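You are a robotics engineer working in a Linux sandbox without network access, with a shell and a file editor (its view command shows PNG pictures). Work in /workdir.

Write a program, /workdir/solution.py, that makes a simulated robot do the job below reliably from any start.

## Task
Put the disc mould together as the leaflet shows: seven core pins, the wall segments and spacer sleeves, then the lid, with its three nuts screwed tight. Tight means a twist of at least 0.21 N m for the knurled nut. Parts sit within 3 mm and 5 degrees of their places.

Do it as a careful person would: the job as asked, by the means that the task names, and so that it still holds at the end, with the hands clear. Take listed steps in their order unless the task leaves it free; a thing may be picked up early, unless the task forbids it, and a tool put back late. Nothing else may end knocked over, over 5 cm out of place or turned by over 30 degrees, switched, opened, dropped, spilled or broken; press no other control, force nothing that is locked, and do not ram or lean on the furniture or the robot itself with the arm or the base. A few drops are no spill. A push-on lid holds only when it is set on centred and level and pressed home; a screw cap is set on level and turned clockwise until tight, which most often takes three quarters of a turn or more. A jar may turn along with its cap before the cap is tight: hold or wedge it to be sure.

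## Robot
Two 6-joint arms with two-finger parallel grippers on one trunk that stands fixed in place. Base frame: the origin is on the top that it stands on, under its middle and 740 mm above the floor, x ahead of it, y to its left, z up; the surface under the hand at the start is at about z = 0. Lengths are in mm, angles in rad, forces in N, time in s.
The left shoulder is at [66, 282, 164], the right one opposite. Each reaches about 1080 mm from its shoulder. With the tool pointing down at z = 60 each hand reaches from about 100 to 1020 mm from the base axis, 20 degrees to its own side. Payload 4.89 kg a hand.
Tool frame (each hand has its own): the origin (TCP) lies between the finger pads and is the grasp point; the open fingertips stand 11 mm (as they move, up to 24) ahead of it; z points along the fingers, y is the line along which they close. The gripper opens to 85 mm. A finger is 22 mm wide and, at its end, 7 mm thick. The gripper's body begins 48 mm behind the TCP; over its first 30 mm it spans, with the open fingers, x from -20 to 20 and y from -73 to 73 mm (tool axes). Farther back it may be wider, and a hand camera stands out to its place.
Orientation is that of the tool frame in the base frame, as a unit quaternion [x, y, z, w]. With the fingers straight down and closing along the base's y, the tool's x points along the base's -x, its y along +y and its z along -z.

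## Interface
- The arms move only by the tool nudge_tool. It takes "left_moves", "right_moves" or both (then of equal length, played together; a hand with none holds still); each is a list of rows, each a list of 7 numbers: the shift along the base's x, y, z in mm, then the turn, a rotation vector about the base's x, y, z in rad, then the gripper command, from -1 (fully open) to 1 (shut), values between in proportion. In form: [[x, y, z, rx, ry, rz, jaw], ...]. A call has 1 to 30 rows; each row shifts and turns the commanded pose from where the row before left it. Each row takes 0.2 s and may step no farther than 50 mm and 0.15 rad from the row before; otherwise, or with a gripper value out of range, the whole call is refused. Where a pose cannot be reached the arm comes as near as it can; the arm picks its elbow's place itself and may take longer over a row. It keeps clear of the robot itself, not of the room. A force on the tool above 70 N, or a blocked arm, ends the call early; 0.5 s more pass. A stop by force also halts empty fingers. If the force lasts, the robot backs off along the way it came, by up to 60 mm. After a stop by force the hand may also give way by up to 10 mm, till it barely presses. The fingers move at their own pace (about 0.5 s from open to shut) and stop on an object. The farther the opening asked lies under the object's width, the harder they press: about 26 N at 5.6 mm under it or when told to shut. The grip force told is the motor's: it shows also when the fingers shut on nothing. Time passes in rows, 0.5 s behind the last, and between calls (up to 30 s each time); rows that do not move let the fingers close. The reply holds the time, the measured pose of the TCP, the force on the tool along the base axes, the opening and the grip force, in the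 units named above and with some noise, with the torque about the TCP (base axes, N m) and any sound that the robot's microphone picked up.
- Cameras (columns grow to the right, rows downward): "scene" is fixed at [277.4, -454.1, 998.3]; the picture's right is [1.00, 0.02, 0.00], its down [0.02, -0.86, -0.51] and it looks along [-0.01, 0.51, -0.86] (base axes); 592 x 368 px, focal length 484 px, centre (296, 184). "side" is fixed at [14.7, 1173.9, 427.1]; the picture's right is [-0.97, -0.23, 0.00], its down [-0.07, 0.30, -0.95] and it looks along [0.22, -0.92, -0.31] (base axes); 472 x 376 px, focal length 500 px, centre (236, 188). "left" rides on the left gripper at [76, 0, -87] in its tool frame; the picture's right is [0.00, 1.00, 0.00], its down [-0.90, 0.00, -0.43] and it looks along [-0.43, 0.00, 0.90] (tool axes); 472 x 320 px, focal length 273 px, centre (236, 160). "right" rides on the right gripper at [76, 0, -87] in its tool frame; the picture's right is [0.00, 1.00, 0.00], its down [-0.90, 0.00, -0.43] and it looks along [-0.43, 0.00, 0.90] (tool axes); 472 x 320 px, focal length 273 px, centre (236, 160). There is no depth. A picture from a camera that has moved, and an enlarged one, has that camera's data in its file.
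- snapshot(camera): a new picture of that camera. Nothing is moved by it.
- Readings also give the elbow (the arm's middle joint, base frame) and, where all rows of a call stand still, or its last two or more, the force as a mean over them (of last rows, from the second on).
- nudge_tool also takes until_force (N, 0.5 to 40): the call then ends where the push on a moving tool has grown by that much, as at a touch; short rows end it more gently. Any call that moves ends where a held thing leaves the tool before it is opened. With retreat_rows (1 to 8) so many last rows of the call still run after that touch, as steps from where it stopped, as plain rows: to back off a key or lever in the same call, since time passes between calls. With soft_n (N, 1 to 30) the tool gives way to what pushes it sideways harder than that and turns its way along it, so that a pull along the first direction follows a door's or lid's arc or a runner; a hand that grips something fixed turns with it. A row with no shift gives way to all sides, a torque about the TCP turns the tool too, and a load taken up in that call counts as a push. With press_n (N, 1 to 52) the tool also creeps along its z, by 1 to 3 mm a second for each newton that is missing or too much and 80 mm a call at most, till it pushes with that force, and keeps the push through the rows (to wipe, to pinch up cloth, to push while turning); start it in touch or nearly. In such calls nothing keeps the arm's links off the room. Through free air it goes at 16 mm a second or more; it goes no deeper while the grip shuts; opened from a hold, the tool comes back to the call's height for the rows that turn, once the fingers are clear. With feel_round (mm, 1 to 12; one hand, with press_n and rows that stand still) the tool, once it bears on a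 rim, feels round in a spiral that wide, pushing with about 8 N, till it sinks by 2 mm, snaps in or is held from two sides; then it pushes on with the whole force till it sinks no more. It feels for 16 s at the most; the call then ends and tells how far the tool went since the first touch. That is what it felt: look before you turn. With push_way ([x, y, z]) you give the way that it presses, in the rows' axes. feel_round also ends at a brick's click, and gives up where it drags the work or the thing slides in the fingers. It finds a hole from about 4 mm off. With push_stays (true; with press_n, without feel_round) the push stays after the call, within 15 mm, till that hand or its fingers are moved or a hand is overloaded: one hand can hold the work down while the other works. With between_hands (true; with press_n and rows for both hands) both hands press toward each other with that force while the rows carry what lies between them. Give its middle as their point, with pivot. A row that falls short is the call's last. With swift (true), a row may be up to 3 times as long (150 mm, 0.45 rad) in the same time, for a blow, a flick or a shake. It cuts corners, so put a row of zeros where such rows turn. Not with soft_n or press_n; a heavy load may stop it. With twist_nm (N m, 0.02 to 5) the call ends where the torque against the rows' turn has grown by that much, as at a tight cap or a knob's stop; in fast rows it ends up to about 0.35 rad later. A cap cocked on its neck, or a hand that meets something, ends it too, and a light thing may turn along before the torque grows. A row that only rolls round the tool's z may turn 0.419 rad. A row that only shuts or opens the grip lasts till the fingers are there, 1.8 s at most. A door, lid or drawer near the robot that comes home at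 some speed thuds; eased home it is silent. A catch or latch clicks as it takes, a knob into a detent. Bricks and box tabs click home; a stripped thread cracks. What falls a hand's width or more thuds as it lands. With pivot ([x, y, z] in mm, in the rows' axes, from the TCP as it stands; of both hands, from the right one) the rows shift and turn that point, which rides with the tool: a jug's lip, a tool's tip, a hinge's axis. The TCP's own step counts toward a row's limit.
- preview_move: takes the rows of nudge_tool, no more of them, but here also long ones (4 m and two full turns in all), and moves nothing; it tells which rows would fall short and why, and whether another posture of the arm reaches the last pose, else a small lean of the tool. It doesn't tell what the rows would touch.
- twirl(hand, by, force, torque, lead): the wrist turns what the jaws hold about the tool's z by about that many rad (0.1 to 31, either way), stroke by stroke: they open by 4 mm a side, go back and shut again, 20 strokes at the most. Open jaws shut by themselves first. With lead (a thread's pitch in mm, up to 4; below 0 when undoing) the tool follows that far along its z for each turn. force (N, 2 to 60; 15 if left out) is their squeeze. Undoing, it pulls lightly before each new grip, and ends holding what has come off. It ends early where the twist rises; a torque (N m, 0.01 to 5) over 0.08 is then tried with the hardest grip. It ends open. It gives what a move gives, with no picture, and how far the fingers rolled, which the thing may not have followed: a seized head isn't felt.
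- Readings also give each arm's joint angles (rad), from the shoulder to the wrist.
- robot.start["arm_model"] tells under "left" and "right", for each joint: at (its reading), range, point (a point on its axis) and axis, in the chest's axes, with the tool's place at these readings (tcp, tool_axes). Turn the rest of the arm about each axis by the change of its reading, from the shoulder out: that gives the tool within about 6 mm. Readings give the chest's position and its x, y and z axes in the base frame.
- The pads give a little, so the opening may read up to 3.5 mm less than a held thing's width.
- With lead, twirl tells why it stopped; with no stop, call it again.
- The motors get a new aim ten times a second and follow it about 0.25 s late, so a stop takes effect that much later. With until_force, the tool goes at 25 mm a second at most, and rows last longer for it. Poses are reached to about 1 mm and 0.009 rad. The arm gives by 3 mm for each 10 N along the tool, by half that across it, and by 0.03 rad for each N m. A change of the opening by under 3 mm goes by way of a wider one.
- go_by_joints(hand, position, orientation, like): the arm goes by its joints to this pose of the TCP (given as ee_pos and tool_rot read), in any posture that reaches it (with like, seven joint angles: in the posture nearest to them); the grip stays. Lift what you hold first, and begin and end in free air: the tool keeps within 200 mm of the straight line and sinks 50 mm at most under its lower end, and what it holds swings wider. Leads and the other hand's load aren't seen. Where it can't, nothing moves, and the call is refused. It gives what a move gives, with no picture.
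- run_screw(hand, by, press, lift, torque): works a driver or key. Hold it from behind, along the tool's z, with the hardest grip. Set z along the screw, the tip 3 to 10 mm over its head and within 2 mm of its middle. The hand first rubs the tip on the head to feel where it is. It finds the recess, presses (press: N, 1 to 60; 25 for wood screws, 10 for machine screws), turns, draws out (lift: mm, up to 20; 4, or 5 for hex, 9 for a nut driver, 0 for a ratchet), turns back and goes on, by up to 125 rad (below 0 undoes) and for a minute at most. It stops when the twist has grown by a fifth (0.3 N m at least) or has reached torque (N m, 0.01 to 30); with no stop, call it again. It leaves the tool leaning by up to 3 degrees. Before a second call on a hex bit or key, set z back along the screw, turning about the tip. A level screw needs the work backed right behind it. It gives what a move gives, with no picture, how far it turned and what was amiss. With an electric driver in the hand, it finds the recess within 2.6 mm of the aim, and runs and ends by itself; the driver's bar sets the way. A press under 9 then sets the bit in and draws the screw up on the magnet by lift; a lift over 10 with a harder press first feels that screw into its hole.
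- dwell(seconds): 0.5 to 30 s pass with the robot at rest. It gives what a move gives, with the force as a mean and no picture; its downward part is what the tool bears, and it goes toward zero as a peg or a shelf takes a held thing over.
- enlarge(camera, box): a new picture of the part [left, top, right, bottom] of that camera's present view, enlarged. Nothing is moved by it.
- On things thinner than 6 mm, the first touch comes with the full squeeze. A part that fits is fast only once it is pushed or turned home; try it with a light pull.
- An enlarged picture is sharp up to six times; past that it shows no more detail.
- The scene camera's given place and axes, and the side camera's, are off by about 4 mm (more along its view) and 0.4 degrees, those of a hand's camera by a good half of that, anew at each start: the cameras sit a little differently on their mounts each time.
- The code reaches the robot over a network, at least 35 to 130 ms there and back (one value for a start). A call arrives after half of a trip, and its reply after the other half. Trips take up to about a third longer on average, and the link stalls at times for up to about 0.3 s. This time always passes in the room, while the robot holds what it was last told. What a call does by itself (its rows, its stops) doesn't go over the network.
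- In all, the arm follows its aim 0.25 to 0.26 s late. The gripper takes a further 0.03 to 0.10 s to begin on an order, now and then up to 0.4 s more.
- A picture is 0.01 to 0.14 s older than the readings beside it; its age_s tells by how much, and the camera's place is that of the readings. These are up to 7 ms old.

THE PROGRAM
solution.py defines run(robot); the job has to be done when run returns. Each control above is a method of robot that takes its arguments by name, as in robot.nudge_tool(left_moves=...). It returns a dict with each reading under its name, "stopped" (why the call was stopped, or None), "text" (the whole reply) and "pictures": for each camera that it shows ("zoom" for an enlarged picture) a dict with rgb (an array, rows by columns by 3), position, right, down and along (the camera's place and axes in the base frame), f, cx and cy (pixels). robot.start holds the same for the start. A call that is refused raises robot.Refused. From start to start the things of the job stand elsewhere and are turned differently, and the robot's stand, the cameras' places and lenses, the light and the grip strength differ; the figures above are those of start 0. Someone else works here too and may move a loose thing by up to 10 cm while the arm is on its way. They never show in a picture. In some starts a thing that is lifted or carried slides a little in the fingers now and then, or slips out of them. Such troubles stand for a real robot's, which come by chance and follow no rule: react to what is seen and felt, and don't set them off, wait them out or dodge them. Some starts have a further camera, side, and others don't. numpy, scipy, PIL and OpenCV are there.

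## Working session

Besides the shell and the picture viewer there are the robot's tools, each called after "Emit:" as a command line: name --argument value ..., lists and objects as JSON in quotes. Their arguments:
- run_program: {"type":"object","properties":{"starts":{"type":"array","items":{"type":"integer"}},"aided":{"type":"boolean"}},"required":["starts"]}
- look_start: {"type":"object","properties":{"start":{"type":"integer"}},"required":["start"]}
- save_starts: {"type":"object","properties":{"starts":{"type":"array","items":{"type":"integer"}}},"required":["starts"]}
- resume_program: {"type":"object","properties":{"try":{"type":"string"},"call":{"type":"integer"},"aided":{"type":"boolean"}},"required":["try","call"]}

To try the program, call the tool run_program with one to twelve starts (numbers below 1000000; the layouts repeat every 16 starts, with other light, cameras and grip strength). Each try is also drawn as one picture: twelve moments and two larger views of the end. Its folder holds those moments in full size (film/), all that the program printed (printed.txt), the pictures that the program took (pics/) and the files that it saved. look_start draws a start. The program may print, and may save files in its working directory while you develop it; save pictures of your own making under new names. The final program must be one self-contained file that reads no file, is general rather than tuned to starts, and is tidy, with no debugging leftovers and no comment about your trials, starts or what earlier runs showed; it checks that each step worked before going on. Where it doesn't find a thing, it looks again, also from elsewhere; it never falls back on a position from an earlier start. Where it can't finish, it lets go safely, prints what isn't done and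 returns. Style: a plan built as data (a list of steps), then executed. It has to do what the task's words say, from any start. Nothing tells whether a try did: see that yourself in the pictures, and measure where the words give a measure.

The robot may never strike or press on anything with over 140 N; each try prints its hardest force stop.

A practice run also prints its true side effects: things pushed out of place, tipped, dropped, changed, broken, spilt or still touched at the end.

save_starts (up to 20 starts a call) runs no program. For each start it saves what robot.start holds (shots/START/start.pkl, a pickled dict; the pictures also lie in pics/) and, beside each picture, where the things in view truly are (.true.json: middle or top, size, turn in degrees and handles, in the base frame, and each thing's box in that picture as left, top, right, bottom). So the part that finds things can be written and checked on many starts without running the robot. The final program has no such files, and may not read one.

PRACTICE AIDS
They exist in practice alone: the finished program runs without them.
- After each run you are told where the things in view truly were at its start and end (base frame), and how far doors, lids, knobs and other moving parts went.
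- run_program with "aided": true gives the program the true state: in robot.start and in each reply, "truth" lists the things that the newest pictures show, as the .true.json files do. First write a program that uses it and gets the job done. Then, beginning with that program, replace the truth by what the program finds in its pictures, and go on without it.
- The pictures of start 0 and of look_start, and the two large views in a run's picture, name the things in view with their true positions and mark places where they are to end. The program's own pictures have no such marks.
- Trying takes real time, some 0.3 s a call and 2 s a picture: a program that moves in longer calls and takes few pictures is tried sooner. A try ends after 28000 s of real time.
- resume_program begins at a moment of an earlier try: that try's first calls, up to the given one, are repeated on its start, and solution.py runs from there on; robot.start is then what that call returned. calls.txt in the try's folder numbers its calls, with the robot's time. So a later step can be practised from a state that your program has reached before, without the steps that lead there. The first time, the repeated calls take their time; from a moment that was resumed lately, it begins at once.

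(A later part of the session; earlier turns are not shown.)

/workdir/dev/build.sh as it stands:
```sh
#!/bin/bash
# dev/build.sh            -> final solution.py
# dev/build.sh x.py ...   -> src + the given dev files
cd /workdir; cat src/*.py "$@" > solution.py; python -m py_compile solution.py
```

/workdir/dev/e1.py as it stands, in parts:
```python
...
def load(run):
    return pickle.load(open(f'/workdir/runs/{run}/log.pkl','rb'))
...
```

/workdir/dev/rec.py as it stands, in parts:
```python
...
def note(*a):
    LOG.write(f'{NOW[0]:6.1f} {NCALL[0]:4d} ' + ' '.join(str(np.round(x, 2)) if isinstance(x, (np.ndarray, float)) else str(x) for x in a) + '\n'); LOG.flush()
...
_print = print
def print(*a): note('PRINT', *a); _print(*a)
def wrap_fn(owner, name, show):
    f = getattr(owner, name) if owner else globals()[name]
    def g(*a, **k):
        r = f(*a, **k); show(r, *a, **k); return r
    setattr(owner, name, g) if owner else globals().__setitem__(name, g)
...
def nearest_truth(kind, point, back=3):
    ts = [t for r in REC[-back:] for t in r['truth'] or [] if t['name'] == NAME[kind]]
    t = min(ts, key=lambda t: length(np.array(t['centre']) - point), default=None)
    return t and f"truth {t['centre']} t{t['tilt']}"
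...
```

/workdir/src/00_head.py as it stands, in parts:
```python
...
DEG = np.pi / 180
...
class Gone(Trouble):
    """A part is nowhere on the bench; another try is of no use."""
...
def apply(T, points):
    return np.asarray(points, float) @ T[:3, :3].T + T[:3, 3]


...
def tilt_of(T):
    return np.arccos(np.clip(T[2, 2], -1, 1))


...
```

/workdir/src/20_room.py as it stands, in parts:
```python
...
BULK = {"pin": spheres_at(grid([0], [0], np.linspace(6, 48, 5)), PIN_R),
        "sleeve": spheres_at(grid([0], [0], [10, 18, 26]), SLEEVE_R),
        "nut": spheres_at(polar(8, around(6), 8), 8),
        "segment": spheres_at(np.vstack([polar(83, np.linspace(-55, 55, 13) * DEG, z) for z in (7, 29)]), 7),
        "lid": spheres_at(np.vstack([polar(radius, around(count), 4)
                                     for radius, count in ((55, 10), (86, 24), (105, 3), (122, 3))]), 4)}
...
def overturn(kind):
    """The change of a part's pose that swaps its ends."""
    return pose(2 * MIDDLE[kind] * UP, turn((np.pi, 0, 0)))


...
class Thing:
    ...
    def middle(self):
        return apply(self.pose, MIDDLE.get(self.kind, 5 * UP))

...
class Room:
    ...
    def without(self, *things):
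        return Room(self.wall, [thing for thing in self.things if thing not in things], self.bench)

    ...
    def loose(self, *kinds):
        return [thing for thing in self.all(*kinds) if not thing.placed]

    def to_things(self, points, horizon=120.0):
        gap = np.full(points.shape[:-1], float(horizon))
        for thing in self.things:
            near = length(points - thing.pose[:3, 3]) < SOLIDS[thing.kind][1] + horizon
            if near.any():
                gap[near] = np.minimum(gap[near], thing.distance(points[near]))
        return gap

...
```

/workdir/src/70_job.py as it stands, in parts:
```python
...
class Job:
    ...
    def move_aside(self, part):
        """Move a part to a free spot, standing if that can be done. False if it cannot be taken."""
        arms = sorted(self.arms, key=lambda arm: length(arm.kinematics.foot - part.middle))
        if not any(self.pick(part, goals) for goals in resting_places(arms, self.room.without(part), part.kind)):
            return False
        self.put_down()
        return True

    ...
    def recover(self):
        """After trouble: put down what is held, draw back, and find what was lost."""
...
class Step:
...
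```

```bash
cd /workdir; cat src/40_find.py src/60_grasp.py; cat dev/rec.py
```

```text
# ---------------------------------------------------------------- finding things on the bench

CELL = 3.0
MAP_XS, MAP_YS = np.arange(-120, 840, CELL), np.arange(-960, 960, CELL)
INSIDE = (-np.inf, 0)


def to_bolts(p):
    return np.min([to_cylinder(p, 6, 0, BOLT_TOP, polar(BOLT_PITCH, a + 60 * DEG)) for a in STUD_ANGLES], axis=0)


def to_leaflet_foot(p):
    return to_box(p, (0, -LEAFLET_HALF_WIDTH, 0), (25, LEAFLET_HALF_WIDTH, 9))


def to_leaflet_front(p):
    return np.maximum(to_leaflet_foot(p) - 20, p[..., 0] - 15) * (to_leaflet_foot(p) > 2)


@dataclass(eq=False)
class Look:
    """How a thing looks from above. Each layer names a colour, a height, a solid, and the
    range of distances from that solid's section at that height where the colour is expected."""
    kind: str
    layers: list
    yaws: tuple = (0.0,)


def degrees(stop, step):
    return np.arange(0, stop, step) * DEG


LOOKS = [
    Look("leaflet", [("pale", 3, to_leaflet_foot, INSIDE), ("bench", 1, to_leaflet_front, INSIDE)],
         degrees(91, 2) - 45 * DEG),
    Look("mould", [("pale", DISC_TOP, to_mould, INSIDE), ("not bench", PLATE_TOP, to_mould, INSIDE),
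                   ("bench", PLATE_TOP, to_mould, (3, 15)), ("pale", BOLT_TOP, to_bolts, INSIDE)], degrees(120, 3)),
    Look("rack", [("warm", RACK_TOP, to_rack, INSIDE), ("not warm", RACK_TOP, to_rack, (2, 10)),
                  ("bench", RACK_TOP, to_rack, (10, 25))], degrees(180, 2)),
    Look("lid", [("red", KNOB_TOP, to_lid, INSIDE), ("pale", LID_THICK, to_lid, INSIDE),
                 ("bench", LID_THICK, to_lid, (2, 12))], degrees(120, 3)),
    Look("segment", [("pale", WALL_HEIGHT, to_segment, INSIDE), ("not pale", WALL_HEIGHT, to_segment, (3, 12))],
         degrees(360, 3)),
    Look("nut", [("warm", NUT_HEIGHT, to_nut, INSIDE), ("not bench", NUT_HEIGHT, to_nut, INSIDE),
                 ("bench", NUT_HEIGHT, to_nut, (5, 13))]),
    Look("sleeve", [("not bench", 34, to_sleeve, INSIDE), ("dark", 26, to_sleeve, INSIDE),
                    ("dark", 8, to_sleeve, INSIDE), ("not dark", 19, to_sleeve, (7, 15)),
                    ("bench", 19, to_sleeve, (8, 25))]),
]


SPOT_COLOURS = {"pin": "pale", "sleeve": "dark", "nut": "warm"}


@lru_cache(maxsize=None)
def kernels(look):
    """The cells of each layer of a look, at yaw 0."""
    reach = int(min(SOLIDS[look.kind][1], 230) / CELL) + 8
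    marks = np.arange(-reach, reach + 1) * CELL
    result = []
    for _, height, solid, (near, far) in look.layers:
        distance = solid(grid(marks, marks, [height - 0.5]))
        result.append(np.float32((near < distance) & (distance < far)).reshape(len(marks), -1))
    return result


def from_edge(bench, points):
    """How far inside the bench top's edges points lie."""
    return np.minimum(points[..., :2] - bench[0], bench[1] - points[..., :2]).min(-1)


class Maps:
    """What a set of views shows on level planes over the bench, leaving out the robot and known things."""

    def __init__(self, views, known=()):
        self.views = views
        self.free = [np.float32(1 - (view.robot_mask | view.things_mask(known))) for view in views]
        self.layers = {}

    def flatten(self, view, image, height):
        cell_to_base = np.array([[0, CELL, MAP_XS[0]], [CELL, 0, MAP_YS[0]], [0, 0, height], [0, 0, 1]])
        to_camera = inverse(view.camera)[:3] @ cell_to_base
        flat = cv2.warpPerspective(image, view.lens @ to_camera, (len(MAP_YS), len(MAP_XS)),
                                   flags=cv2.INTER_LINEAR | cv2.WARP_INVERSE_MAP)
        depth = to_camera[2, 0] * np.arange(len(MAP_YS)) + to_camera[2, 1] * np.arange(len(MAP_XS))[:, None]
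        return flat * (depth + to_camera[2, 2] > 0)

    def votes(self, colour, height):
        """For each cell of a level: how many views show it in a colour, and how many show it at all."""
        pairs = list(zip(self.views, self.free))
        return (sum(self.flatten(view, np.float32(view.colours[colour]) * free, height) for view, free in pairs),
                sum(self.flatten(view, free, height) for view, free in pairs))

    def layer(self, colour, height):
        if (colour, height) not in self.layers:
            total, count = self.votes(colour, height)
            unseen = 0.5 if colour in ("bench", "not pale", "not warm", "not dark") else 0.1
            self.layers[colour, height] = (total + 0.05 * unseen) / (count + 0.05)
        return self.layers[colour, height]

    def bench(self):
        """The lowest and highest x and y of the bench top."""
        green = cv2.morphologyEx(np.uint8(self.layer("bench", 0) > 0.6), cv2.MORPH_OPEN, np.ones((7, 7)))
        return np.percentile(np.argwhere(green), [0.1, 99.9], axis=0) * CELL + (MAP_XS[0], MAP_YS[0])

    def scores(self, look):
        """For each cell, the best fit of a look there (0 to 1) and its yaw."""
        shape = (len(MAP_XS), len(MAP_YS))
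        spectra = [fft.rfft2(np.float32(self.layer(colour, height))) for colour, height, *_ in look.layers]
        best, best_yaw = np.zeros((2, *shape))
        for yaw in look.yaws:
            score = 1.0
            for spectrum, kernel in zip(spectra, kernels(look)):
                reach = len(kernel) // 2
                kernel = cv2.warpAffine(kernel, cv2.getRotationMatrix2D((reach, reach), yaw / DEG, 1), kernel.shape)
                fit = fft.irfft2(spectrum * np.conj(fft.rfft2(kernel / kernel.sum(), shape)), shape)
                score = score * np.roll(fit, (reach, reach), (0, 1))
            best_yaw[score > best] = yaw
            best = np.maximum(best, score)
        return best ** (1 / len(look.layers)), best_yaw

    def find(self, kind, count, bench):
        """The best separate matches of a kind on the bench, as (score, thing)."""
        found = []
        for look in (look for look in LOOKS if look.kind == kind):
            score, yaw = self.scores(look)
            for i, j in np.argwhere((score == cv2.dilate(score, np.ones((7, 7)))) & (score > 0.3)):
                thing = Thing(kind, flat_pose(MAP_XS[i], MAP_YS[j], 0, yaw[i, j]))
                if from_edge(bench, thing.middle) > 22:
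                    found.append((score[i, j], thing))
        kept = []
        for score, thing in sorted(found, key=lambda match: -match[0]):
            if len(kept) < count and all(other.distance(thing.middle) > 8 for _, other in kept):
                kept.append((score, thing))
        return kept

    def spots(self, kind, bench):
        """Points over the bench where the views agree on a small patch of a kind's colour, as (score, point)."""
        heights = np.arange(-30, 105, CELL)
        volume = np.dstack([np.float32(total / (count + 0.5)) ** 3
                            for total, count in (self.votes(SPOT_COLOURS[kind], height) for height in heights)])
        patch, background = (ndimage.gaussian_filter(volume, np.array([size, size, 7]) / CELL) for size in (7, 20))
        score = patch - 1.5 * background
        peaks = np.argwhere((score == ndimage.maximum_filter(score, 9)) & (score > 0.01))
        points = peaks * CELL + (MAP_XS[0], MAP_YS[0], heights[0])
        return sorted(((score[tuple(peak)], point) for peak, point in zip(peaks, points)
                       if from_edge(bench, point) > 0 and -15 < point[2] < 90), key=lambda spot: -spot[0])


# ---------------------------------------------------------------- choosing grasps

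PAD_HALF = 11.0
STANDOFF = 80.0      # the hand looks at a part from this far back
LIFT = 25.0          # a part is lifted straight up by at least this much before it is carried off
LEAST_GAP = 1.0
ENOUGH_GAP = 8.0
RELEASE_SLACK = 4.5
SLACKS = ((9, 0), (RELEASE_SLACK, 0.3), (2, 3))  # between an open finger and the part, each with a cost
FINGER_LEVEL = {"pin": 33.0, "segment": 18.0, "sleeve": 18.0, "lid": 17.0, "nut": 4.0}
# For a part that leans or lies: where along its axis it may be pinched, and how far under the axis
# the fingertips may reach, each with a cost.
PINCH_STATIONS = {"pin": (36, 27, 18, 48, 6), "sleeve": (24, 18, 12, 35, 1), "nut": (11, 17.5)}
PINCH_DEPTHS = {"pin": ((9, 0), (4.4, 1)), "sleeve": ((7.5, 0),), "nut": ((11, 0),)}
LEANS = np.array([0, -15, 15, -30, 30, -45, 45, -60]) * DEG
PARKS = [(155 * DEG, 400), (155 * DEG, 620), (105 * DEG, 400), (50 * DEG, 400)]


@dataclass
class Hold:
    """Where the pads take a part: over which point, at which yaw of the tool, down to which level."""
    point: np.ndarray
    yaw: float
    level: float
    width: float
    cost: float = 0.0
    frame: np.ndarray = field(default_factory=pose)

    def tool(self, lean):
        axes = tool_down(self.yaw, lean)
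        pad = np.r_[self.point[:2], self.level + PAD_HALF * (np.cos(lean) + abs(np.sin(lean)))]
        return self.frame @ pose(pad - (finger_reach(self.width) - PAD_HALF) * axes[:, 2], axes)


@dataclass
class Grasp:
    arm: Arm
    park: tuple
    kind: str
    in_hand: np.ndarray
    width: float
    opening: float
    cost: float

    def tool(self, part_pose):
        return part_pose @ inverse(self.in_hand)


def backed_off(T, distance):
    return shifted(T, -distance * T[:3, 2])


def park_pose(arm, park):
    bearing, radius = park
    return arm.kinematics.tool([-arm.kinematics.side * bearing, radius, 380, 0, 0, 0])


def ease_cost(gap):
    """Nothing for a roomy fit, more for a tight one, endless for none."""
    return np.inf if gap < 0 else 3 * max(0.0, 1 - gap / ENOUGH_GAP) ** 2


def stands_straight(part):
    return part.kind in SMALL_PARTS and tilt_of(part.pose) < DEG


def holds(part):
    """The ways to take a part."""
    kind, T = part.kind, part.pose
    level, width = FINGER_LEVEL[kind], GRIP_WIDTH[kind]
    if kind == "segment" and part.fallen:
        return [Hold(polar(np.mean(WALL_R), angle), angle + way, 8, width, 2 * abs(angle), T @ flip)
                for angle in np.array([-14, 14, -32, 32, -48, 48]) * DEG for way in (-np.pi / 2, np.pi / 2)
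                for flip in (np.eye(4), overturn(kind))]
    if kind == "segment":
        return [Hold(polar(np.mean(WALL_R), angle), angle + way, level, width, 3 * abs(angle), T)
                for angle in np.array([-14, 14, -19, 19, -26, 26]) * DEG for way in (-np.pi / 2, np.pi / 2)]
    if kind == "lid" or stands_straight(part):
        return [Hold(np.zeros(3), yaw, level, width, frame=T) for yaw in around(24)]
    if tilt_of(T) > 179 * DEG:
        return [Hold(T[:3, 3] + polar(aside, yaw), yaw, part.middle[2] - NUT_HEIGHT / 2 + 1.5, width)
                for yaw in yaw_of(T) + around(12) for aside in (-3.5, 3.5)]
    yaws = heading_of(T) + around(2)
    sideways = [Hold(point, yaw, max(point[2] - depth, 1.5), width, cost + (length(point - part.middle) > 10))
                for point in apply(T, np.outer(PINCH_STATIONS[kind], UP))
                for yaw in yaws for depth, cost in PINCH_DEPTHS[kind]]
    endwise = [Hold(part.middle + polar(aside, yaw), yaw, max(part.middle[2] - 5, 1.5), 2 * MIDDLE[kind][2], 1.0)
               for yaw in yaws + np.pi / 2 for aside in (0, -7.5, 7.5)]
    return sideways + endwise * bool(abs(T[2, 2]) < 0.1)


def pose_cost(arm, park, room, T, opening, rise, part=None):
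    """How awkward it is to work at T: to come and go along the fingers, and to rise from there with the part."""
    cost, other_at = 0.0, park_pose(arm.other, park)
    for there, around_it in (*((backed_off(T, back), room) for back in (0, 25, STANDOFF)),
                             (shifted(T, UP * rise), room.without(part))):
        hand = apply_to_spheres(there, hand_spheres(opening))
        gap = min(arm.room_gap(there, opening, around_it) - LEAST_GAP, arm.robot_gap(there, hand, other_at) / 3)
        cost = max(cost, ease_cost(gap))
        if cost == np.inf:
            break
    return cost + 0.1 * abs(arm.kinematics.stance(T)[5])


def hover_height(goal):
    """How far over its goal a part is brought before it is lowered."""
    return STUD_TOP + 14 - goal[2, 3]


def release_opening(width):
    return round(width + 2 * RELEASE_SLACK)


def variants(kind, goal):
    """The poses of a part that all fill the same place."""
    return [goal @ flat_pose(0, 0, 0, yaw) for yaw in around({"segment": 1, "lid": 3}.get(kind, 24))]


def within_wrist(kind, in_hand, goals):
    """Those goals at which the fingers point down, do not close too steeply, and keep the camera off the bench."""
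    tools, steepest = np.reshape(goals, (-1, 4, 4)) @ inverse(in_hand), 0.75 if kind == "segment" else 0.3
    return [goal for goal, T in zip(goals, tools) if T[2, 2] < -0.4 and abs(T[2, 1]) < steepest and T[2, 0] > -0.78]


def best_goal(grasp, room, goals):
    """The handiest of the goals for a part in this grasp, as (cost, goal)."""
    opening = release_opening(grasp.width)
    options = [(pose_cost(grasp.arm, grasp.park, room, grasp.tool(goal), opening, hover_height(goal)), goal)
               for goal in within_wrist(grasp.kind, grasp.in_hand, goals)]
    return min([(np.inf, None)] + options, key=lambda option: option[0])


def plan_grasps(arms, active, room, part, goals):
    """The grasps of a part that can also set it down at one of the goals, the handiest first."""
    others = room.without(part)
    for park in PARKS:
        found = []
        for lean, arm in product(LEANS, arms):
            least_cost = (4 if lean < 0 else 6) * abs(lean) * (0.2 if part.fallen else 1)
            if sum(grasp.cost < least_cost + 3 * part.fallen for grasp in found) >= 4:
                break
            setting = None
            for hold in holds(part):
                tool = hold.tool(lean)
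                in_hand = inverse(tool) @ part.pose
                if setting == np.inf and stands_straight(part) or not within_wrist(part.kind, in_hand, goals):
                    continue
                openings = [(round(hold.width + 2 * slack), cost) for slack, cost in SLACKS]
                taking, opening = min((pose_cost(arm, park, room, tool, opening, LIFT, part) + cost, opening)
                                      for opening, cost in openings)
                grasp = Grasp(arm, park, part.kind, in_hand, hold.width, opening,
                              least_cost + hold.cost + taking + 0.8 * (arm is not active))
                if taking < np.inf and (setting is None or not stands_straight(part)):
                    setting, _ = best_goal(grasp, others, goals)
                if taking < np.inf and setting < np.inf:
                    found.append(replace(grasp, cost=grasp.cost + setting))
        yield from sorted(found, key=lambda grasp: grasp.cost)


def free_spot(arm, room):
    """A roomy point on the bench at a handy distance from an arm."""
    points = grid(np.arange(280, room.wall - 150, 20), np.arange(-700, 701, 20), [20])
    roomy = np.minimum(room.to_things(points, horizon=150), from_edge(room.bench, points) - 100)
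    handy = -0.3 * np.abs(length(points - arm.kinematics.foot) - 500) - 0.02 * np.abs(points[:, 1])
    return points[np.argmax(roomy + handy)] * (1, 1, 0)


def can_stand_up(arms, room, part, standing):
    """Whether a lying part can be taken in a way that turns it upright; a large one with room to spare."""
    limit = np.inf if part.kind in SMALL_PARTS else 1.5
    tools = [(hold.tool(lean), round(hold.width + 18)) for hold, lean in product(holds(part), LEANS)]
    return any(pose_cost(arm, PARKS[0], room, T, opening, LIFT) < limit
               for T, opening in tools if within_wrist(part.kind, inverse(T) @ part.pose, standing) for arm in arms)


def resting_places(arms, room, kind):
    """Sets of goals on the free bench: where the part stands, where it lies ready to be stood up,
    and last where it stands on its head."""
    def poses(spot, *tilts):
        return [lying_pose(kind, spot + UP * middle_height(kind, tilt), heading, tilt)
                for heading in around(12) for tilt in tilts]

    spots, upright = [free_spot(arm, room) for arm in arms], (0, np.pi) if kind in TWO_ENDED else (0,)
    for spot in spots:
        yield poses(spot, *upright)
    for spot in spots if kind != "lid" else ():
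        yield [T @ flat_pose(0, 0, 0, spin) for T in poses(spot, np.pi / 2)
               if can_stand_up(arms, room, Thing(kind, T), poses(spot, *upright))
               for spin in around(12 if kind in SMALL_PARTS else 1)]
    for spot in spots if kind in ("segment", "nut") else ():
        yield poses(spot, np.pi)


# ---- dev recorder
import pickle, builtins, traceback
REC = []
TRUTH = {}
LOG = open('log.txt', 'w')
NOW = [0.0]
def note(*a):
    LOG.write(f'{NOW[0]:6.1f} {NCALL[0]:4d} ' + ' '.join(str(np.round(x, 2)) if isinstance(x, (np.ndarray, float)) else str(x) for x in a) + '\n'); LOG.flush()
NCALL = [0]; LASTF = [0]
class Spy:
    def __init__(self, robot):
        self._r = robot; self.start = robot.start; self.Refused = robot.Refused
    def __getattr__(self, name):
        f = getattr(self._r, name)
        def call(**k):
            NCALL[0] += 1
            r = f(**k)
            if 'time' in r: NOW[0] = r['time']
            if 'left_finger_force' in r: LASTF[0] = max(r['left_finger_force'], r['right_finger_force'])
            if 'truth' in r: TRUTH['now'] = r['truth']
            if name == 'twirl': note('twirl', k.get('torque'), r['fingers rolled'], r.get('strokes'), np.array(r[k['hand'] + '_ee_pos']), r[k['hand'] + '_wrist_torque'])
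            if 'feel_round' in k: note('FEEL', np.array(r[[x for x in k if 'moves' in x][0][:-6] + '_ee_pos']), np.array(r[[x for x in k if 'moves' in x][0][:-6] + '_contact_force']), r['text'][:420].replace('\n', ' | '))
            if r.get('heard'): note('HEARD', r['heard'])
            if r.get('stopped') and 'as much as was asked' not in r['stopped']: note('STOP', name, r['stopped'][:150])
            return r
        return call
_view = Arm.view
def _spy_view(self, *a, **k):
    v = _view(self, *a, **k)
    import inspect
    REC.append(dict(view={k: getattr(v, k) for k in ('picture', 'camera', 'tool', 'opening', 'robot')}, arm=self.name, fn=[f.function for f in inspect.stack()[1:4]], t=NOW[0], call=NCALL[0], truth=TRUTH.pop('now', None),
                    held=self.held and self.held.kind, in_hand=self.in_hand, fix=self.camera_fix, ee=self.pose, wall=self.room.wall,
                    things=[(t.kind, t.pose.copy(), t.placed) for t in self.room.things]))
    return v
Arm.view = _spy_view
_print = print
def print(*a): note('PRINT', *a); _print(*a)
def wrap_fn(owner, name, show):
    f = getattr(owner, name) if owner else globals()[name]
    def g(*a, **k):
        r = f(*a, **k); show(r, *a, **k); return r
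    setattr(owner, name, g) if owner else globals().__setitem__(name, g)
def six(T): return np.r_[T[:3, 3], Rotation.from_matrix(T[:3, :3]).as_rotvec() / DEG]
def show_fit(r, view, kind, T, room, frame, spread, ranges):
    import inspect
    REC[-1].setdefault('fits', []).append(dict(kind=kind, T=T, found=r[0], support=r[1], frame=frame, spread=spread))
    if kind != 'mould': note('fit', f'#{len(REC)-1}', inspect.stack()[2].function, kind, r[0][:3, 3], 'change', six(inverse(frame) @ r[0] @ inverse(T) @ frame), 'support', r[1], nearest_truth(kind, Thing(kind, r[0]).middle, 1) or '')
wrap_fn(None, 'fit_pose', show_fit)
wrap_fn(None, 'fit_camera', lambda r, *a: note('camera', six(r[0]), 'mould', six(r[1]), r[2]))
wrap_fn(Arm, 'creep', lambda r, a, goal, *k: note('creep', a.name, 'touch' if r else 'free', 'at', a.tool[:3, 3], 'pose-aim', a.pose[:3, 3] - a.aim[:3, 3], 'F', a.force))
wrap_fn(Arm, 'set_opening', lambda r, a, w: note('grip', w, a.width, LASTF[0]))
wrap_fn(Job, 'identify', lambda r, j, v, *k: note('identify', len(v), 'missing', j.missing(), [(t.kind[:2], *np.round(t.middle).astype(int).tolist()) for t in j.room.things if not t.placed and (t.kind != 'pin' or tilt_of(t.pose) > .1)]))
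wrap_fn(Job, 'pick', lambda r, j, p, g: note('picked', p.kind, j.active.name, 'lean', float(np.arcsin(-j.active.aim[2, 0]) / DEG), 'cost', float(j.grasp.cost), 'w', j.grasp.width) if r else note('no pick', p.kind, p.middle))
NAME = {'pin': 'core pin', 'segment': 'wall segment', 'sleeve': 'spacer sleeve', 'lid': 'mould lid', 'nut': 'knurled nut'}
def nearest_truth(kind, point, back=3):
    ts = [t for r in REC[-back:] for t in r['truth'] or [] if t['name'] == NAME[kind]]
    t = min(ts, key=lambda t: length(np.array(t['centre']) - point), default=None)
    return t and f"truth {t['centre']} t{t['tilt']}"
def show_free(r, hunt, point):
    kind, views = hunt.kind, hunt.views
    REC[-1]['free'] = dict(kind=kind, point=point, n=len(views), found=r[0], support=r[1])
    note('HUNT', f'#{len(REC)-1}', kind, len(views), 'at', point, 'support', r[1], *(() if r[0] is None else (Thing(kind, r[0]).middle, 'tilt', tilt_of(r[0]) / DEG)), nearest_truth(kind, point))
wrap_fn(Hunt, 'best', show_free)
wrap_fn(Job, 'spots', lambda r, j, v, kind, near, scope: note('LEADS', f'#{len(REC)-1}', kind, len(v), 'near', near, [p.round().tolist() for p in r]))
wrap_fn(Job, 'let_go', lambda r, j, a: note('let go', j.room.things[-1].kind, j.room.things[-1].middle, 'tilt', tilt_of(j.room.things[-1].pose) / DEG, 'lean', float(np.arcsin(-a.aim[2, 0]) / DEG)))
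_lower = Job.lower
def _spy_lower(j, arm, goal):
    r = _lower(j, arm, goal); note('lower', r, 'off', six(inverse(goal) @ arm.tool @ arm.in_hand)); return r
Job.lower = _spy_lower
_carry = carry_out
def carry_out(job, step):
    note('==', step.aim); r = _carry(job, step); pickle.dump(REC, open('log.pkl', 'wb')); return r
_run = run
def run(robot):
    np.set_printoptions(precision=2, suppress=True, linewidth=200)
    try: _run(Spy(robot))
    except Exception: note(traceback.format_exc()); print(traceback.format_exc()[-400:])
    finally: pickle.dump(REC, open('log.pkl', 'wb'))
```

```bash
cd /workdir; cat > dev/t_head.py <<'EOF'


# ---- dev: put a segment on its back or head without telling the job, then fit the wall and the lid
def prepare(job):
    y = float(job.robot.start['left_ee_pos'][1]) + float(job.robot.start['right_ee_pos'][0])
    case = 'ABC'[int(abs(y) * 10) % 3]
    part = max(job.room.loose('segment'), key=lambda p: min(p.middle[0], 400) + job.room.without(p).to_things(apply(p.pose, BULK['segment'][:, :3])).min())
    note('CASE', case, part.middle); _print('CASE', case)
    part.pose = part.pose @ overturn('segment')
    for tag in ('back', 'head')[:1 + (case != 'B')]:
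        for _ in range(4):
            if not job.move_aside(part): raise Gone('no way')
            if abs(tilt_of(part.pose) - np.pi) > 0.3 and (tag == 'back' or tilt_of(part.pose) < 0.3): break
        note('PREPARED', tag, part.middle, tilt_of(part.pose) / DEG)
    if case != 'A':
        job.lost = part; job.recover()
        note('FOUND', [(p.middle.round().tolist(), round(tilt_of(p.pose) / DEG)) for p in job.room.loose('segment')])
wrap_fn(None, 'fit_way_up', lambda r, views, seg, room: note('WAYUP', len(views), 'was', tilt_of(seg.pose) / DEG, 'now', tilt_of(r[0]) / DEG, Thing('segment', r[0]).middle, 'support', r[1], nearest_truth('segment', seg.middle)))
PLAN = PLAN[:2] + [Step('prepare', prepare, tries=1)] + [s for s in PLAN[2:] if any(w in s.aim for w in ('segment', 'lid')) or s.aim in ('fit pin 1', 'fit pin 2', 'fit pin 5')]
EOF
dev/build.sh dev/rec.py dev/t_head.py; python - <<'EOF'
import pickle,glob,os
for d in sorted(glob.glob('shots/*'), key=lambda s:int(os.path.basename(s))):
    try:
        s=pickle.load(open(d+'/start.pkl','rb'))
    except Exception as e: continue
    y=float(s['left_ee_pos'][1])+float(s['right_ee_pos'][0])
    print(os.path.basename(d),'ABC'[int(abs(y)*10)%3], end='; ')
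EOF
ls runs | tail -20
```

```text
0 A; 1 C; 2 A; 3 C; 4 A; 5 C; 6 B; 7 B; 8 A; 9 B; 10 A; 11 C; 12 A; 13 B; 14 B; 15 B; 020_start46
020_start47
021_start48
021_start49
021_start50
021_start51
021_start52
021_start53
021_start54
021_start55
021_start56
021_start57
021_start58
021_start59
022_start32
022_start33
022_start35
022_start37
022_start41
022_start44
```

Emit:
run_program --starts '[0,1,2,3,6,7,8,9,11]' --aided true

```text
start 0: the program ran to its end; ended at 208 s after 85 calls; force stops 0; side effects: none; picture: runs/023_start0/film.png
truly, at the start (base frame, mm): core pin middle [255.0, 14.0, 32.0], turned 90.0 degrees; core pin middle [255.0, -24.0, 32.0], turned 90.0 degrees; core pin middle [255.0, -62.0, 32.0], turned 90.0 degrees; core pin middle [255.0, -100.0, 32.0], turned 90.0 degrees; core pin middle [255.0, -138.0, 32.0], turned 90.0 degrees; core pin middle [255.0, -176.0, 32.0], turned 90.0 degrees; core pin middle [255.0, -214.0, 32.0], turned 90.0 degrees; wall segment middle [380.0, -49.0, 18.0], turned 139.0 degrees; spacer sleeve middle [193.0, -12.0, 18.0], turned 31.0 degrees; wall segment middle [108.0, -125.0, 18.0], turned 63.0 degrees; spacer sleeve middle [401.0, -186.0, 18.0], turned -110.0 degrees; wall segment middle [555.0, -137.0, 18.0], turned 136.0 degrees; spacer sleeve middle [519.0, 103.0, 18.0], turned -46.0 degrees; mould lid middle [409.0, 453.0, 19.0], turned 92.0 degrees; knurled nut middle [233.0, 99.0, 8.0], turned 102.0 degrees; knurled nut middle [214.0, 301.0, 8.0], turned -180.0 degrees
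truly, at the end (base frame, mm): core pin middle [255.0, 14.0, 32.0], turned 90.0 degrees; core pin middle [255.0, -24.0, 32.0], turned 90.0 degrees; core pin middle [255.0, -62.0, 32.0], turned 90.0 degrees; core pin middle [255.0, -100.0, 32.0], turned 90.0 degrees; core pin middle [255.0, -138.0, 32.0], turned 90.0 degrees; core pin middle [255.0, -176.0, 32.0], turned 90.0 degrees; core pin middle [255.0, -214.0, 32.0], turned 90.0 degrees; wall segment middle [380.0, -49.0, 18.0], turned 139.0 degrees; spacer sleeve middle [193.0, -12.0, 18.0], turned 31.0 degrees; wall segment middle [108.0, -125.0, 18.0], turned 63.0 degrees; spacer sleeve middle [401.0, -186.0, 18.0], turned -110.0 degrees; wall segment middle [555.0, -137.0, 18.0], turned 136.0 degrees; spacer sleeve middle [519.0, 103.0, 18.0], turned -46.0 degrees; mould lid middle [409.0, 453.0, 19.0], turned 92.0 degrees; knurled nut middle [233.0, 99.0, 8.0], turned 102.0 degrees; knurled nut middle [214.0, 301.0, 8.0], turned -180.0 degrees
CASE A
prepare: a segment is not where it was seen
Not done: prepare, fit pin 1, fit pin 2, fit pin 5, fit segment 1, fit segment 2, fit segment 3, fit lid 1

start 1: the program ran to its end; ended at 754 s after 368 calls; force stops 0; side effects: none; picture: runs/023_start1/film.png
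truly, at the start (base frame, mm): core pin middle [205.0, -236.0, 32.0], turned 90.0 degrees; core pin middle [205.0, -274.0, 32.0], turned 90.0 degrees; core pin middle [205.0, -312.0, 32.0], turned 90.0 degrees; core pin middle [205.0, -350.0, 32.0], turned 90.0 degrees; core pin middle [205.0, -388.0, 32.0], turned 90.0 degrees; core pin middle [205.0, -426.0, 32.0], turned 90.0 degrees; core pin middle [205.0, -464.0, 32.0], turned 90.0 degrees; wall segment middle [-10.0, -184.0, 18.0], turned -60.0 degrees; spacer sleeve middle [263.0, -220.0, 18.0], turned -7.0 degrees; wall segment middle [371.0, -349.0, 18.0], turned 138.0 degrees; spacer sleeve middle [289.0, -523.0, 18.0], turned -176.0 degrees; wall segment middle [557.0, -386.0, 18.0], turned -42.0 degrees; spacer sleeve middle [265.0, -277.0, 18.0], turned -128.0 degrees; mould lid middle [380.0, 172.0, 19.0], turned 87.0 degrees; knurled nut middle [111.0, -65.0, 8.0], turned -23.0 degrees; knurled nut middle [72.0, 141.0, 8.0], turned 75.0 degrees
truly, at the end (base frame, mm): core pin middle [330.0, -50.0, 31.0], turned 60.0 degrees; core pin middle [363.0, -31.0, 31.0], turned 90.0 degrees; core pin middle [297.0, -69.0, 31.0], turned 106.0 degrees; core pin middle [205.0, -350.0, 32.0], turned 90.0 degrees; core pin middle [205.0, -388.0, 32.0], turned 90.0 degrees; core pin middle [205.0, -426.0, 32.0], turned 90.0 degrees; core pin middle [205.0, -464.0, 32.0], turned 90.0 degrees; wall segment middle [298.0, 6.0, 32.0], turned 30.0 degrees; spacer sleeve middle [263.0, -220.0, 18.0], turned -7.0 degrees; wall segment middle [394.0, -51.0, 32.0], turned -90.0 degrees; spacer sleeve middle [289.0, -523.0, 18.0], turned -176.0 degrees; wall segment middle [298.0, -106.0, 32.0], turned 150.0 degrees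; spacer sleeve middle [265.0, -277.0, 18.0], turned -128.0 degrees; mould lid middle [320.0, -34.0, 69.0], turned 30.0 degrees; knurled nut middle [111.0, -65.0, 8.0], turned -23.0 degrees; knurled nut middle [72.0, 141.0, 8.0], turned 75.0 degrees
CASE C
fit segment 3: a segment was not between the fingers
The mould is together and its nuts are tight.

start 2: the program ran to its end; ended at 203 s after 83 calls; force stops 0; side effects: none; picture: runs/023_start2/film.png
truly, at the start (base frame, mm): core pin middle [255.0, -86.0, 32.0], turned 90.0 degrees; core pin middle [255.0, -124.0, 32.0], turned 90.0 degrees; core pin middle [255.0, -162.0, 32.0], turned 90.0 degrees; core pin middle [255.0, -200.0, 32.0], turned 90.0 degrees; core pin middle [255.0, -238.0, 32.0], turned 90.0 degrees; core pin middle [255.0, -276.0, 32.0], turned 90.0 degrees; core pin middle [255.0, -314.0, 32.0], turned 90.0 degrees; wall segment middle [121.0, -109.0, 18.0], turned 56.0 degrees; spacer sleeve middle [237.0, -403.0, 18.0], turned 46.0 degrees; wall segment middle [382.0, -390.0, 18.0], turned -11.0 degrees; spacer sleeve middle [644.0, -287.0, 18.0], turned 143.0 degrees; wall segment middle [366.0, -205.0, 18.0], turned -60.0 degrees; spacer sleeve middle [310.0, -55.0, 18.0], turned 33.0 degrees; mould lid middle [460.0, 481.0, 19.0], turned 51.0 degrees; knurled nut middle [195.0, 39.0, 8.0], turned -68.0 degrees; knurled nut middle [385.0, 291.0, 8.0], turned -72.0 degrees
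truly, at the end (base frame, mm): core pin middle [255.0, -86.0, 32.0], turned 90.0 degrees; core pin middle [255.0, -124.0, 32.0], turned 90.0 degrees; core pin middle [255.0, -162.0, 32.0], turned 90.0 degrees; core pin middle [255.0, -200.0, 32.0], turned 90.0 degrees; core pin middle [255.0, -238.0, 32.0], turned 90.0 degrees; core pin middle [255.0, -276.0, 32.0], turned 90.0 degrees; core pin middle [255.0, -314.0, 32.0], turned 90.0 degrees; wall segment middle [121.0, -109.0, 18.0], turned 56.0 degrees; spacer sleeve middle [237.0, -403.0, 18.0], turned 46.0 degrees; wall segment middle [382.0, -390.0, 18.0], turned -11.0 degrees; spacer sleeve middle [644.0, -287.0, 18.0], turned 143.0 degrees; wall segment middle [366.0, -205.0, 18.0], turned -60.0 degrees; spacer sleeve middle [310.0, -55.0, 18.0], turned 33.0 degrees; mould lid middle [460.0, 481.0, 19.0], turned 51.0 degrees; knurled nut middle [195.0, 39.0, 8.0], turned -68.0 degrees; knurled nut middle [385.0, 291.0, 8.0], turned -72.0 degrees
CASE A
prepare: a segment is not where it was seen
Not done: prepare, fit pin 1, fit pin 2, fit pin 5, fit segment 1, fit segment 2, fit segment 3, fit lid 1

start 3: the program ran to its end; ended at 691 s after 326 calls; force stops 0; side effects: none; picture: runs/023_start3/film.png
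truly, at the start (base frame, mm): core pin middle [205.0, -186.0, 32.0], turned 90.0 degrees; core pin middle [205.0, -224.0, 32.0], turned 90.0 degrees; core pin middle [205.0, -262.0, 32.0], turned 90.0 degrees; wall segment middle [24.0, -205.0, 18.0], turned -92.0 degrees; spacer sleeve middle [283.0, -152.0, 18.0], turned -87.0 degrees; wall segment middle [526.0, -498.0, 18.0], turned -48.0 degrees; spacer sleeve middle [285.0, -283.0, 18.0], turned -48.0 degrees; wall segment middle [410.0, -304.0, 18.0], turned 17.0 degrees; spacer sleeve middle [169.0, -318.0, 18.0], turned 103.0 degrees; mould lid middle [265.0, 384.0, 19.0], turned 90.0 degrees; knurled nut middle [156.0, 131.0, 8.0], turned -8.0 degrees; knurled nut middle [302.0, 178.0, 8.0], turned 39.0 degrees; knurled nut middle [83.0, 115.0, 8.0], turned 174.0 degrees; leaflet middle [581.0, -1.0, 133.0], turned -91.0 degrees
truly, at the end (base frame, mm): core pin middle [330.0, 0.0, 31.0], turned 91.0 degrees; core pin middle [363.0, 19.0, 31.0], turned 90.0 degrees; core pin middle [297.0, -19.0, 31.0], turned 180.0 degrees; core pin middle [205.0, -300.0, 32.0], turned 90.0 degrees; wall segment middle [297.0, 56.0, 32.0], turned 31.0 degrees; spacer sleeve middle [283.0, -152.0, 18.0], turned -87.0 degrees; wall segment middle [298.0, -55.0, 32.0], turned 150.0 degrees; spacer sleeve middle [285.0, -283.0, 18.0], turned -48.0 degrees; wall segment middle [394.0, 0.0, 32.0], turned -90.0 degrees; spacer sleeve middle [169.0, -318.0, 18.0], turned 103.0 degrees; mould lid middle [320.0, 17.0, 69.0], turned 30.0 degrees; knurled nut middle [156.0, 131.0, 8.0], turned -8.0 degrees; knurled nut middle [302.0, 178.0, 8.0], turned 39.0 degrees; knurled nut middle [83.0, 115.0, 8.0], turned 174.0 degrees
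CASE C
The mould is together and its nuts are tight.

start 6: the program ran to its end; ended at 278 s after 95 calls; force stops 0; side effects: dm wall is still touched; picture: runs/023_start6/film.png
truly, at the start (base frame, mm): core pin middle [255.0, -36.0, 32.0], turned 90.0 degrees; core pin middle [255.0, -74.0, 32.0], turned 90.0 degrees; core pin middle [255.0, -112.0, 32.0], turned 90.0 degrees; core pin middle [255.0, -150.0, 32.0], turned 90.0 degrees; core pin middle [255.0, -188.0, 32.0], turned 90.0 degrees; core pin middle [255.0, -226.0, 32.0], turned 90.0 degrees; core pin middle [255.0, -264.0, 32.0], turned 90.0 degrees; wall segment middle [344.0, -155.0, 18.0], turned 84.0 degrees; wall segment middle [433.0, -147.0, 18.0], turned -97.0 degrees; spacer sleeve middle [337.0, -367.0, 18.0], turned -33.0 degrees; wall segment middle [579.0, -222.0, 18.0], turned 0.0 degrees; spacer sleeve middle [187.0, -71.0, 18.0], turned -43.0 degrees; mould lid middle [458.0, 556.0, 19.0], turned -101.0 degrees; knurled nut middle [255.0, 324.0, 8.0], turned -136.0 degrees; knurled nut middle [488.0, 260.0, 8.0], turned 17.0 degrees; knurled nut middle [218.0, 212.0, 8.0], turned -25.0 degrees
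truly, at the end (base frame, mm): core pin middle [255.0, -36.0, 32.0], turned 90.0 degrees; core pin middle [255.0, -74.0, 32.0], turned 90.0 degrees; core pin middle [255.0, -112.0, 32.0], turned 90.0 degrees; core pin middle [255.0, -150.0, 32.0], turned 90.0 degrees; core pin middle [255.0, -188.0, 32.0], turned 90.0 degrees; core pin middle [255.0, -226.0, 32.0], turned 90.0 degrees; core pin middle [255.0, -264.0, 32.0], turned 90.0 degrees; wall segment middle [344.0, -155.0, 18.0], turned 84.0 degrees; wall segment middle [433.0, -147.0, 18.0], turned -97.0 degrees; spacer sleeve middle [337.0, -367.0, 18.0], turned -33.0 degrees; wall segment middle [479.0, 375.0, 27.0], turned 59.0 degrees; spacer sleeve middle [187.0, -71.0, 18.0], turned -43.0 degrees; mould lid middle [458.0, 556.0, 19.0], turned -101.0 degrees; knurled nut middle [255.0, 324.0, 8.0], turned -136.0 degrees; knurled nut middle [488.0, 260.0, 8.0], turned 17.0 degrees; knurled nut middle [218.0, 212.0, 8.0], turned -25.0 degrees
CASE B
prepare: the right arm was stopped: stopped in row 11 (right hand): the arm was blocked (forearm on something outside); the commanded pose is now the measured one
take the hands clear: the right arm was stopped: stopped in row 1 (right hand): the arm was blocked (forearm on something outside); the commanded pose is now the measured one
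take the hands clear: the right arm was stopped: stopped in row 1 (right hand): the arm was blocked (forearm on something outside); the commanded pose is now the measured one
take the hands clear: the right arm was stopped: stopped in row 1 (right hand): the arm was blocked (forearm on something outside); the commanded pose is now the measured one
Not done: prepare, fit pin 1, fit pin 2, fit pin 5, fit segment 1, fit segment 2, fit segment 3, fit lid 1, take the hands clear

start 7: the program ran to its end; ended at 223 s after 87 calls; force stops 0; side effects: none; picture: runs/023_start7/film.png
truly, at the start (base frame, mm): core pin middle [255.0, -86.0, 32.0], turned 90.0 degrees; core pin middle [255.0, -124.0, 32.0], turned 90.0 degrees; core pin middle [255.0, -162.0, 32.0], turned 90.0 degrees; core pin middle [255.0, -200.0, 32.0], turned 90.0 degrees; core pin middle [255.0, -238.0, 32.0], turned 90.0 degrees; core pin middle [255.0, -276.0, 32.0], turned 90.0 degrees; core pin middle [255.0, -314.0, 32.0], turned 90.0 degrees; wall segment middle [371.0, -377.0, 18.0], turned -37.0 degrees; spacer sleeve middle [320.0, -152.0, 18.0], turned -81.0 degrees; wall segment middle [403.0, -182.0, 18.0], turned -90.0 degrees; spacer sleeve middle [579.0, -188.0, 18.0], turned -35.0 degrees; wall segment middle [486.0, -155.0, 18.0], turned -87.0 degrees; spacer sleeve middle [57.0, -140.0, 18.0], turned -29.0 degrees; mould lid middle [441.0, 469.0, 19.0], turned 164.0 degrees; knurled nut middle [107.0, 183.0, 8.0], turned -125.0 degrees; knurled nut middle [250.0, 208.0, 8.0], turned 153.0 degrees
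truly, at the end (base frame, mm): core pin middle [255.0, -86.0, 32.0], turned 90.0 degrees; core pin middle [255.0, -124.0, 32.0], turned 90.0 degrees; core pin middle [255.0, -162.0, 32.0], turned 90.0 degrees; core pin middle [255.0, -200.0, 32.0], turned 90.0 degrees; core pin middle [255.0, -238.0, 32.0], turned 90.0 degrees; core pin middle [255.0, -276.0, 32.0], turned 90.0 degrees; core pin middle [255.0, -314.0, 32.0], turned 90.0 degrees; wall segment middle [371.0, -377.0, 18.0], turned -37.0 degrees; spacer sleeve middle [320.0, -152.0, 18.0], turned -81.0 degrees; wall segment middle [403.0, -182.0, 18.0], turned -90.0 degrees; spacer sleeve middle [579.0, -188.0, 18.0], turned -35.0 degrees; wall segment middle [486.0, -155.0, 18.0], turned -87.0 degrees; spacer sleeve middle [57.0, -140.0, 18.0], turned -29.0 degrees; mould lid middle [441.0, 469.0, 19.0], turned 164.0 degrees; knurled nut middle [107.0, 183.0, 8.0], turned -125.0 degrees; knurled nut middle [250.0, 208.0, 8.0], turned 153.0 degrees
CASE B
prepare: a segment is not where it was seen
Not done: prepare, fit pin 1, fit pin 2, fit pin 5, fit segment 1, fit segment 2, fit segment 3, fit lid 1

start 8: the program ran to its end; ended at 916 s after 415 calls; force stops 0; side effects: none; picture: runs/023_start8/film.png
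truly, at the start (base frame, mm): core pin middle [255.0, -286.0, 32.0], turned 90.0 degrees; core pin middle [255.0, -324.0, 32.0], turned 90.0 degrees; core pin middle [255.0, -362.0, 32.0], turned 90.0 degrees; core pin middle [255.0, -400.0, 32.0], turned 90.0 degrees; wall segment middle [411.0, -385.0, 18.0], turned -82.0 degrees; spacer sleeve middle [519.0, -260.0, 18.0], turned 107.0 degrees; wall segment middle [89.0, -158.0, 18.0], turned 100.0 degrees; spacer sleeve middle [311.0, -502.0, 18.0], turned 22.0 degrees; wall segment middle [383.0, -644.0, 18.0], turned -43.0 degrees; spacer sleeve middle [454.0, -256.0, 18.0], turned -114.0 degrees; mould lid middle [390.0, 154.0, 19.0], turned 103.0 degrees; knurled nut middle [138.0, -12.0, 8.0], turned 16.0 degrees; knurled nut middle [89.0, 201.0, 8.0], turned -124.0 degrees; knurled nut middle [189.0, 273.0, 8.0], turned 75.0 degrees; leaflet middle [660.0, -45.0, 133.0], turned -94.0 degrees
truly, at the end (base frame, mm): core pin middle [380.0, -100.0, 31.0], turned 87.0 degrees; core pin middle [413.0, -81.0, 31.0], turned 180.0 degrees; core pin middle [347.0, -119.0, 31.0], turned 90.0 degrees; core pin middle [255.0, -400.0, 32.0], turned 90.0 degrees; core pin middle [255.0, -438.0, 32.0], turned 90.0 degrees; core pin middle [255.0, -476.0, 32.0], turned 90.0 degrees; core pin middle [255.0, -514.0, 32.0], turned 90.0 degrees; wall segment middle [349.0, -44.0, 32.0], turned 29.0 degrees; spacer sleeve middle [519.0, -260.0, 18.0], turned 107.0 degrees; wall segment middle [444.0, -100.0, 32.0], turned -91.0 degrees; spacer sleeve middle [311.0, -502.0, 18.0], turned 22.0 degrees; wall segment middle [348.0, -156.0, 32.0], turned 150.0 degrees; spacer sleeve middle [454.0, -256.0, 18.0], turned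 -114.0 degrees; mould lid middle [370.0, -83.0, 69.0], turned 30.0 degrees; knurled nut middle [138.0, -12.0, 8.0], turned 16.0 degrees; knurled nut middle [89.0, 201.0, 8.0], turned -124.0 degrees
CASE A
fit segment 1: a segment slipped out of the left hand
fit segment 2: the segment stands off its seat
The mould is together and its nuts are tight.

start 9: the program ran to its end; ended at 204 s after 84 calls; force stops 0; side effects: none; picture: runs/023_start9/film.png
truly, at the start (base frame, mm): core pin middle [255.0, -386.0, 32.0], turned 90.0 degrees; core pin middle [255.0, -424.0, 32.0], turned 90.0 degrees; core pin middle [255.0, -462.0, 32.0], turned 90.0 degrees; core pin middle [255.0, -500.0, 32.0], turned 90.0 degrees; core pin middle [255.0, -538.0, 32.0], turned 90.0 degrees; core pin middle [255.0, -576.0, 32.0], turned 90.0 degrees; core pin middle [255.0, -614.0, 32.0], turned 90.0 degrees; wall segment middle [214.0, -147.0, 18.0], turned -105.0 degrees; spacer sleeve middle [47.0, -587.0, 18.0], turned 34.0 degrees; wall segment middle [392.0, -456.0, 18.0], turned 87.0 degrees; spacer sleeve middle [468.0, -646.0, 18.0], turned -126.0 degrees; wall segment middle [637.0, -490.0, 18.0], turned 11.0 degrees; spacer sleeve middle [469.0, -536.0, 18.0], turned -139.0 degrees; mould lid middle [409.0, 118.0, 19.0], turned -105.0 degrees; knurled nut middle [184.0, -393.0, 8.0], turned -117.0 degrees; knurled nut middle [214.0, 154.0, 8.0], turned -25.0 degrees
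truly, at the end (base frame, mm): core pin middle [255.0, -386.0, 32.0], turned 90.0 degrees; core pin middle [255.0, -424.0, 32.0], turned 90.0 degrees; core pin middle [255.0, -462.0, 32.0], turned 90.0 degrees; core pin middle [255.0, -500.0, 32.0], turned 90.0 degrees; core pin middle [255.0, -538.0, 32.0], turned 90.0 degrees; core pin middle [255.0, -576.0, 32.0], turned 90.0 degrees; core pin middle [255.0, -614.0, 32.0], turned 90.0 degrees; wall segment middle [214.0, -147.0, 18.0], turned -105.0 degrees; spacer sleeve middle [47.0, -587.0, 18.0], turned 34.0 degrees; wall segment middle [392.0, -456.0, 18.0], turned 87.0 degrees; spacer sleeve middle [468.0, -646.0, 18.0], turned -126.0 degrees; wall segment middle [637.0, -490.0, 18.0], turned 11.0 degrees; spacer sleeve middle [469.0, -536.0, 18.0], turned -139.0 degrees; mould lid middle [409.0, 118.0, 19.0], turned -105.0 degrees; knurled nut middle [184.0, -393.0, 8.0], turned -117.0 degrees; knurled nut middle [214.0, 154.0, 8.0], turned -25.0 degrees
CASE B
prepare: a segment is not where it was seen
Not done: prepare, fit pin 1, fit pin 2, fit pin 5, fit segment 1, fit segment 2, fit segment 3, fit lid 1

start 11: the program ran to its end; ended at 673 s after 328 calls; force stops 0; side effects: none; picture: runs/023_start11/film.png
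truly, at the start (base frame, mm): core pin middle [255.0, -286.0, 32.0], turned 90.0 degrees; core pin middle [255.0, -324.0, 32.0], turned 90.0 degrees; core pin middle [255.0, -362.0, 32.0], turned 90.0 degrees; core pin middle [255.0, -400.0, 32.0], turned 90.0 degrees; wall segment middle [92.0, -175.0, 18.0], turned 97.0 degrees; spacer sleeve middle [407.0, -584.0, 18.0], turned -135.0 degrees; wall segment middle [406.0, -371.0, 18.0], turned -91.0 degrees; spacer sleeve middle [344.0, -443.0, 18.0], turned -117.0 degrees; wall segment middle [524.0, -372.0, 18.0], turned -83.0 degrees; spacer sleeve middle [349.0, -558.0, 18.0], turned -170.0 degrees; mould lid middle [325.0, 202.0, 19.0], turned 91.0 degrees; knurled nut middle [301.0, 47.0, 8.0], turned -98.0 degrees; knurled nut middle [119.0, 23.0, 8.0], turned -27.0 degrees; knurled nut middle [148.0, -41.0, 8.0], turned 160.0 degrees; leaflet middle [614.0, 3.0, 133.0], turned -79.0 degrees
truly, at the end (base frame, mm): core pin middle [380.0, -100.0, 31.0], turned 165.0 degrees; core pin middle [413.0, -81.0, 31.0], turned 75.0 degrees; core pin middle [347.0, -119.0, 31.0], turned 90.0 degrees; core pin middle [255.0, -400.0, 32.0], turned 90.0 degrees; core pin middle [255.0, -438.0, 32.0], turned 90.0 degrees; core pin middle [255.0, -476.0, 32.0], turned 90.0 degrees; core pin middle [255.0, -514.0, 32.0], turned 90.0 degrees; wall segment middle [347.0, -45.0, 32.0], turned 30.0 degrees; spacer sleeve middle [407.0, -584.0, 18.0], turned -135.0 degrees; wall segment middle [444.0, -100.0, 32.0], turned -90.0 degrees; spacer sleeve middle [344.0, -443.0, 18.0], turned -117.0 degrees; wall segment middle [349.0, -156.0, 32.0], turned 151.0 degrees; spacer sleeve middle [349.0, -558.0, 18.0], turned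 -170.0 degrees; mould lid middle [370.0, -84.0, 69.0], turned 30.0 degrees; knurled nut middle [301.0, 47.0, 8.0], turned -98.0 degrees; knurled nut middle [119.0, 23.0, 8.0], turned -27.0 degrees
CASE C
The mould is together and its nuts are tight.
```

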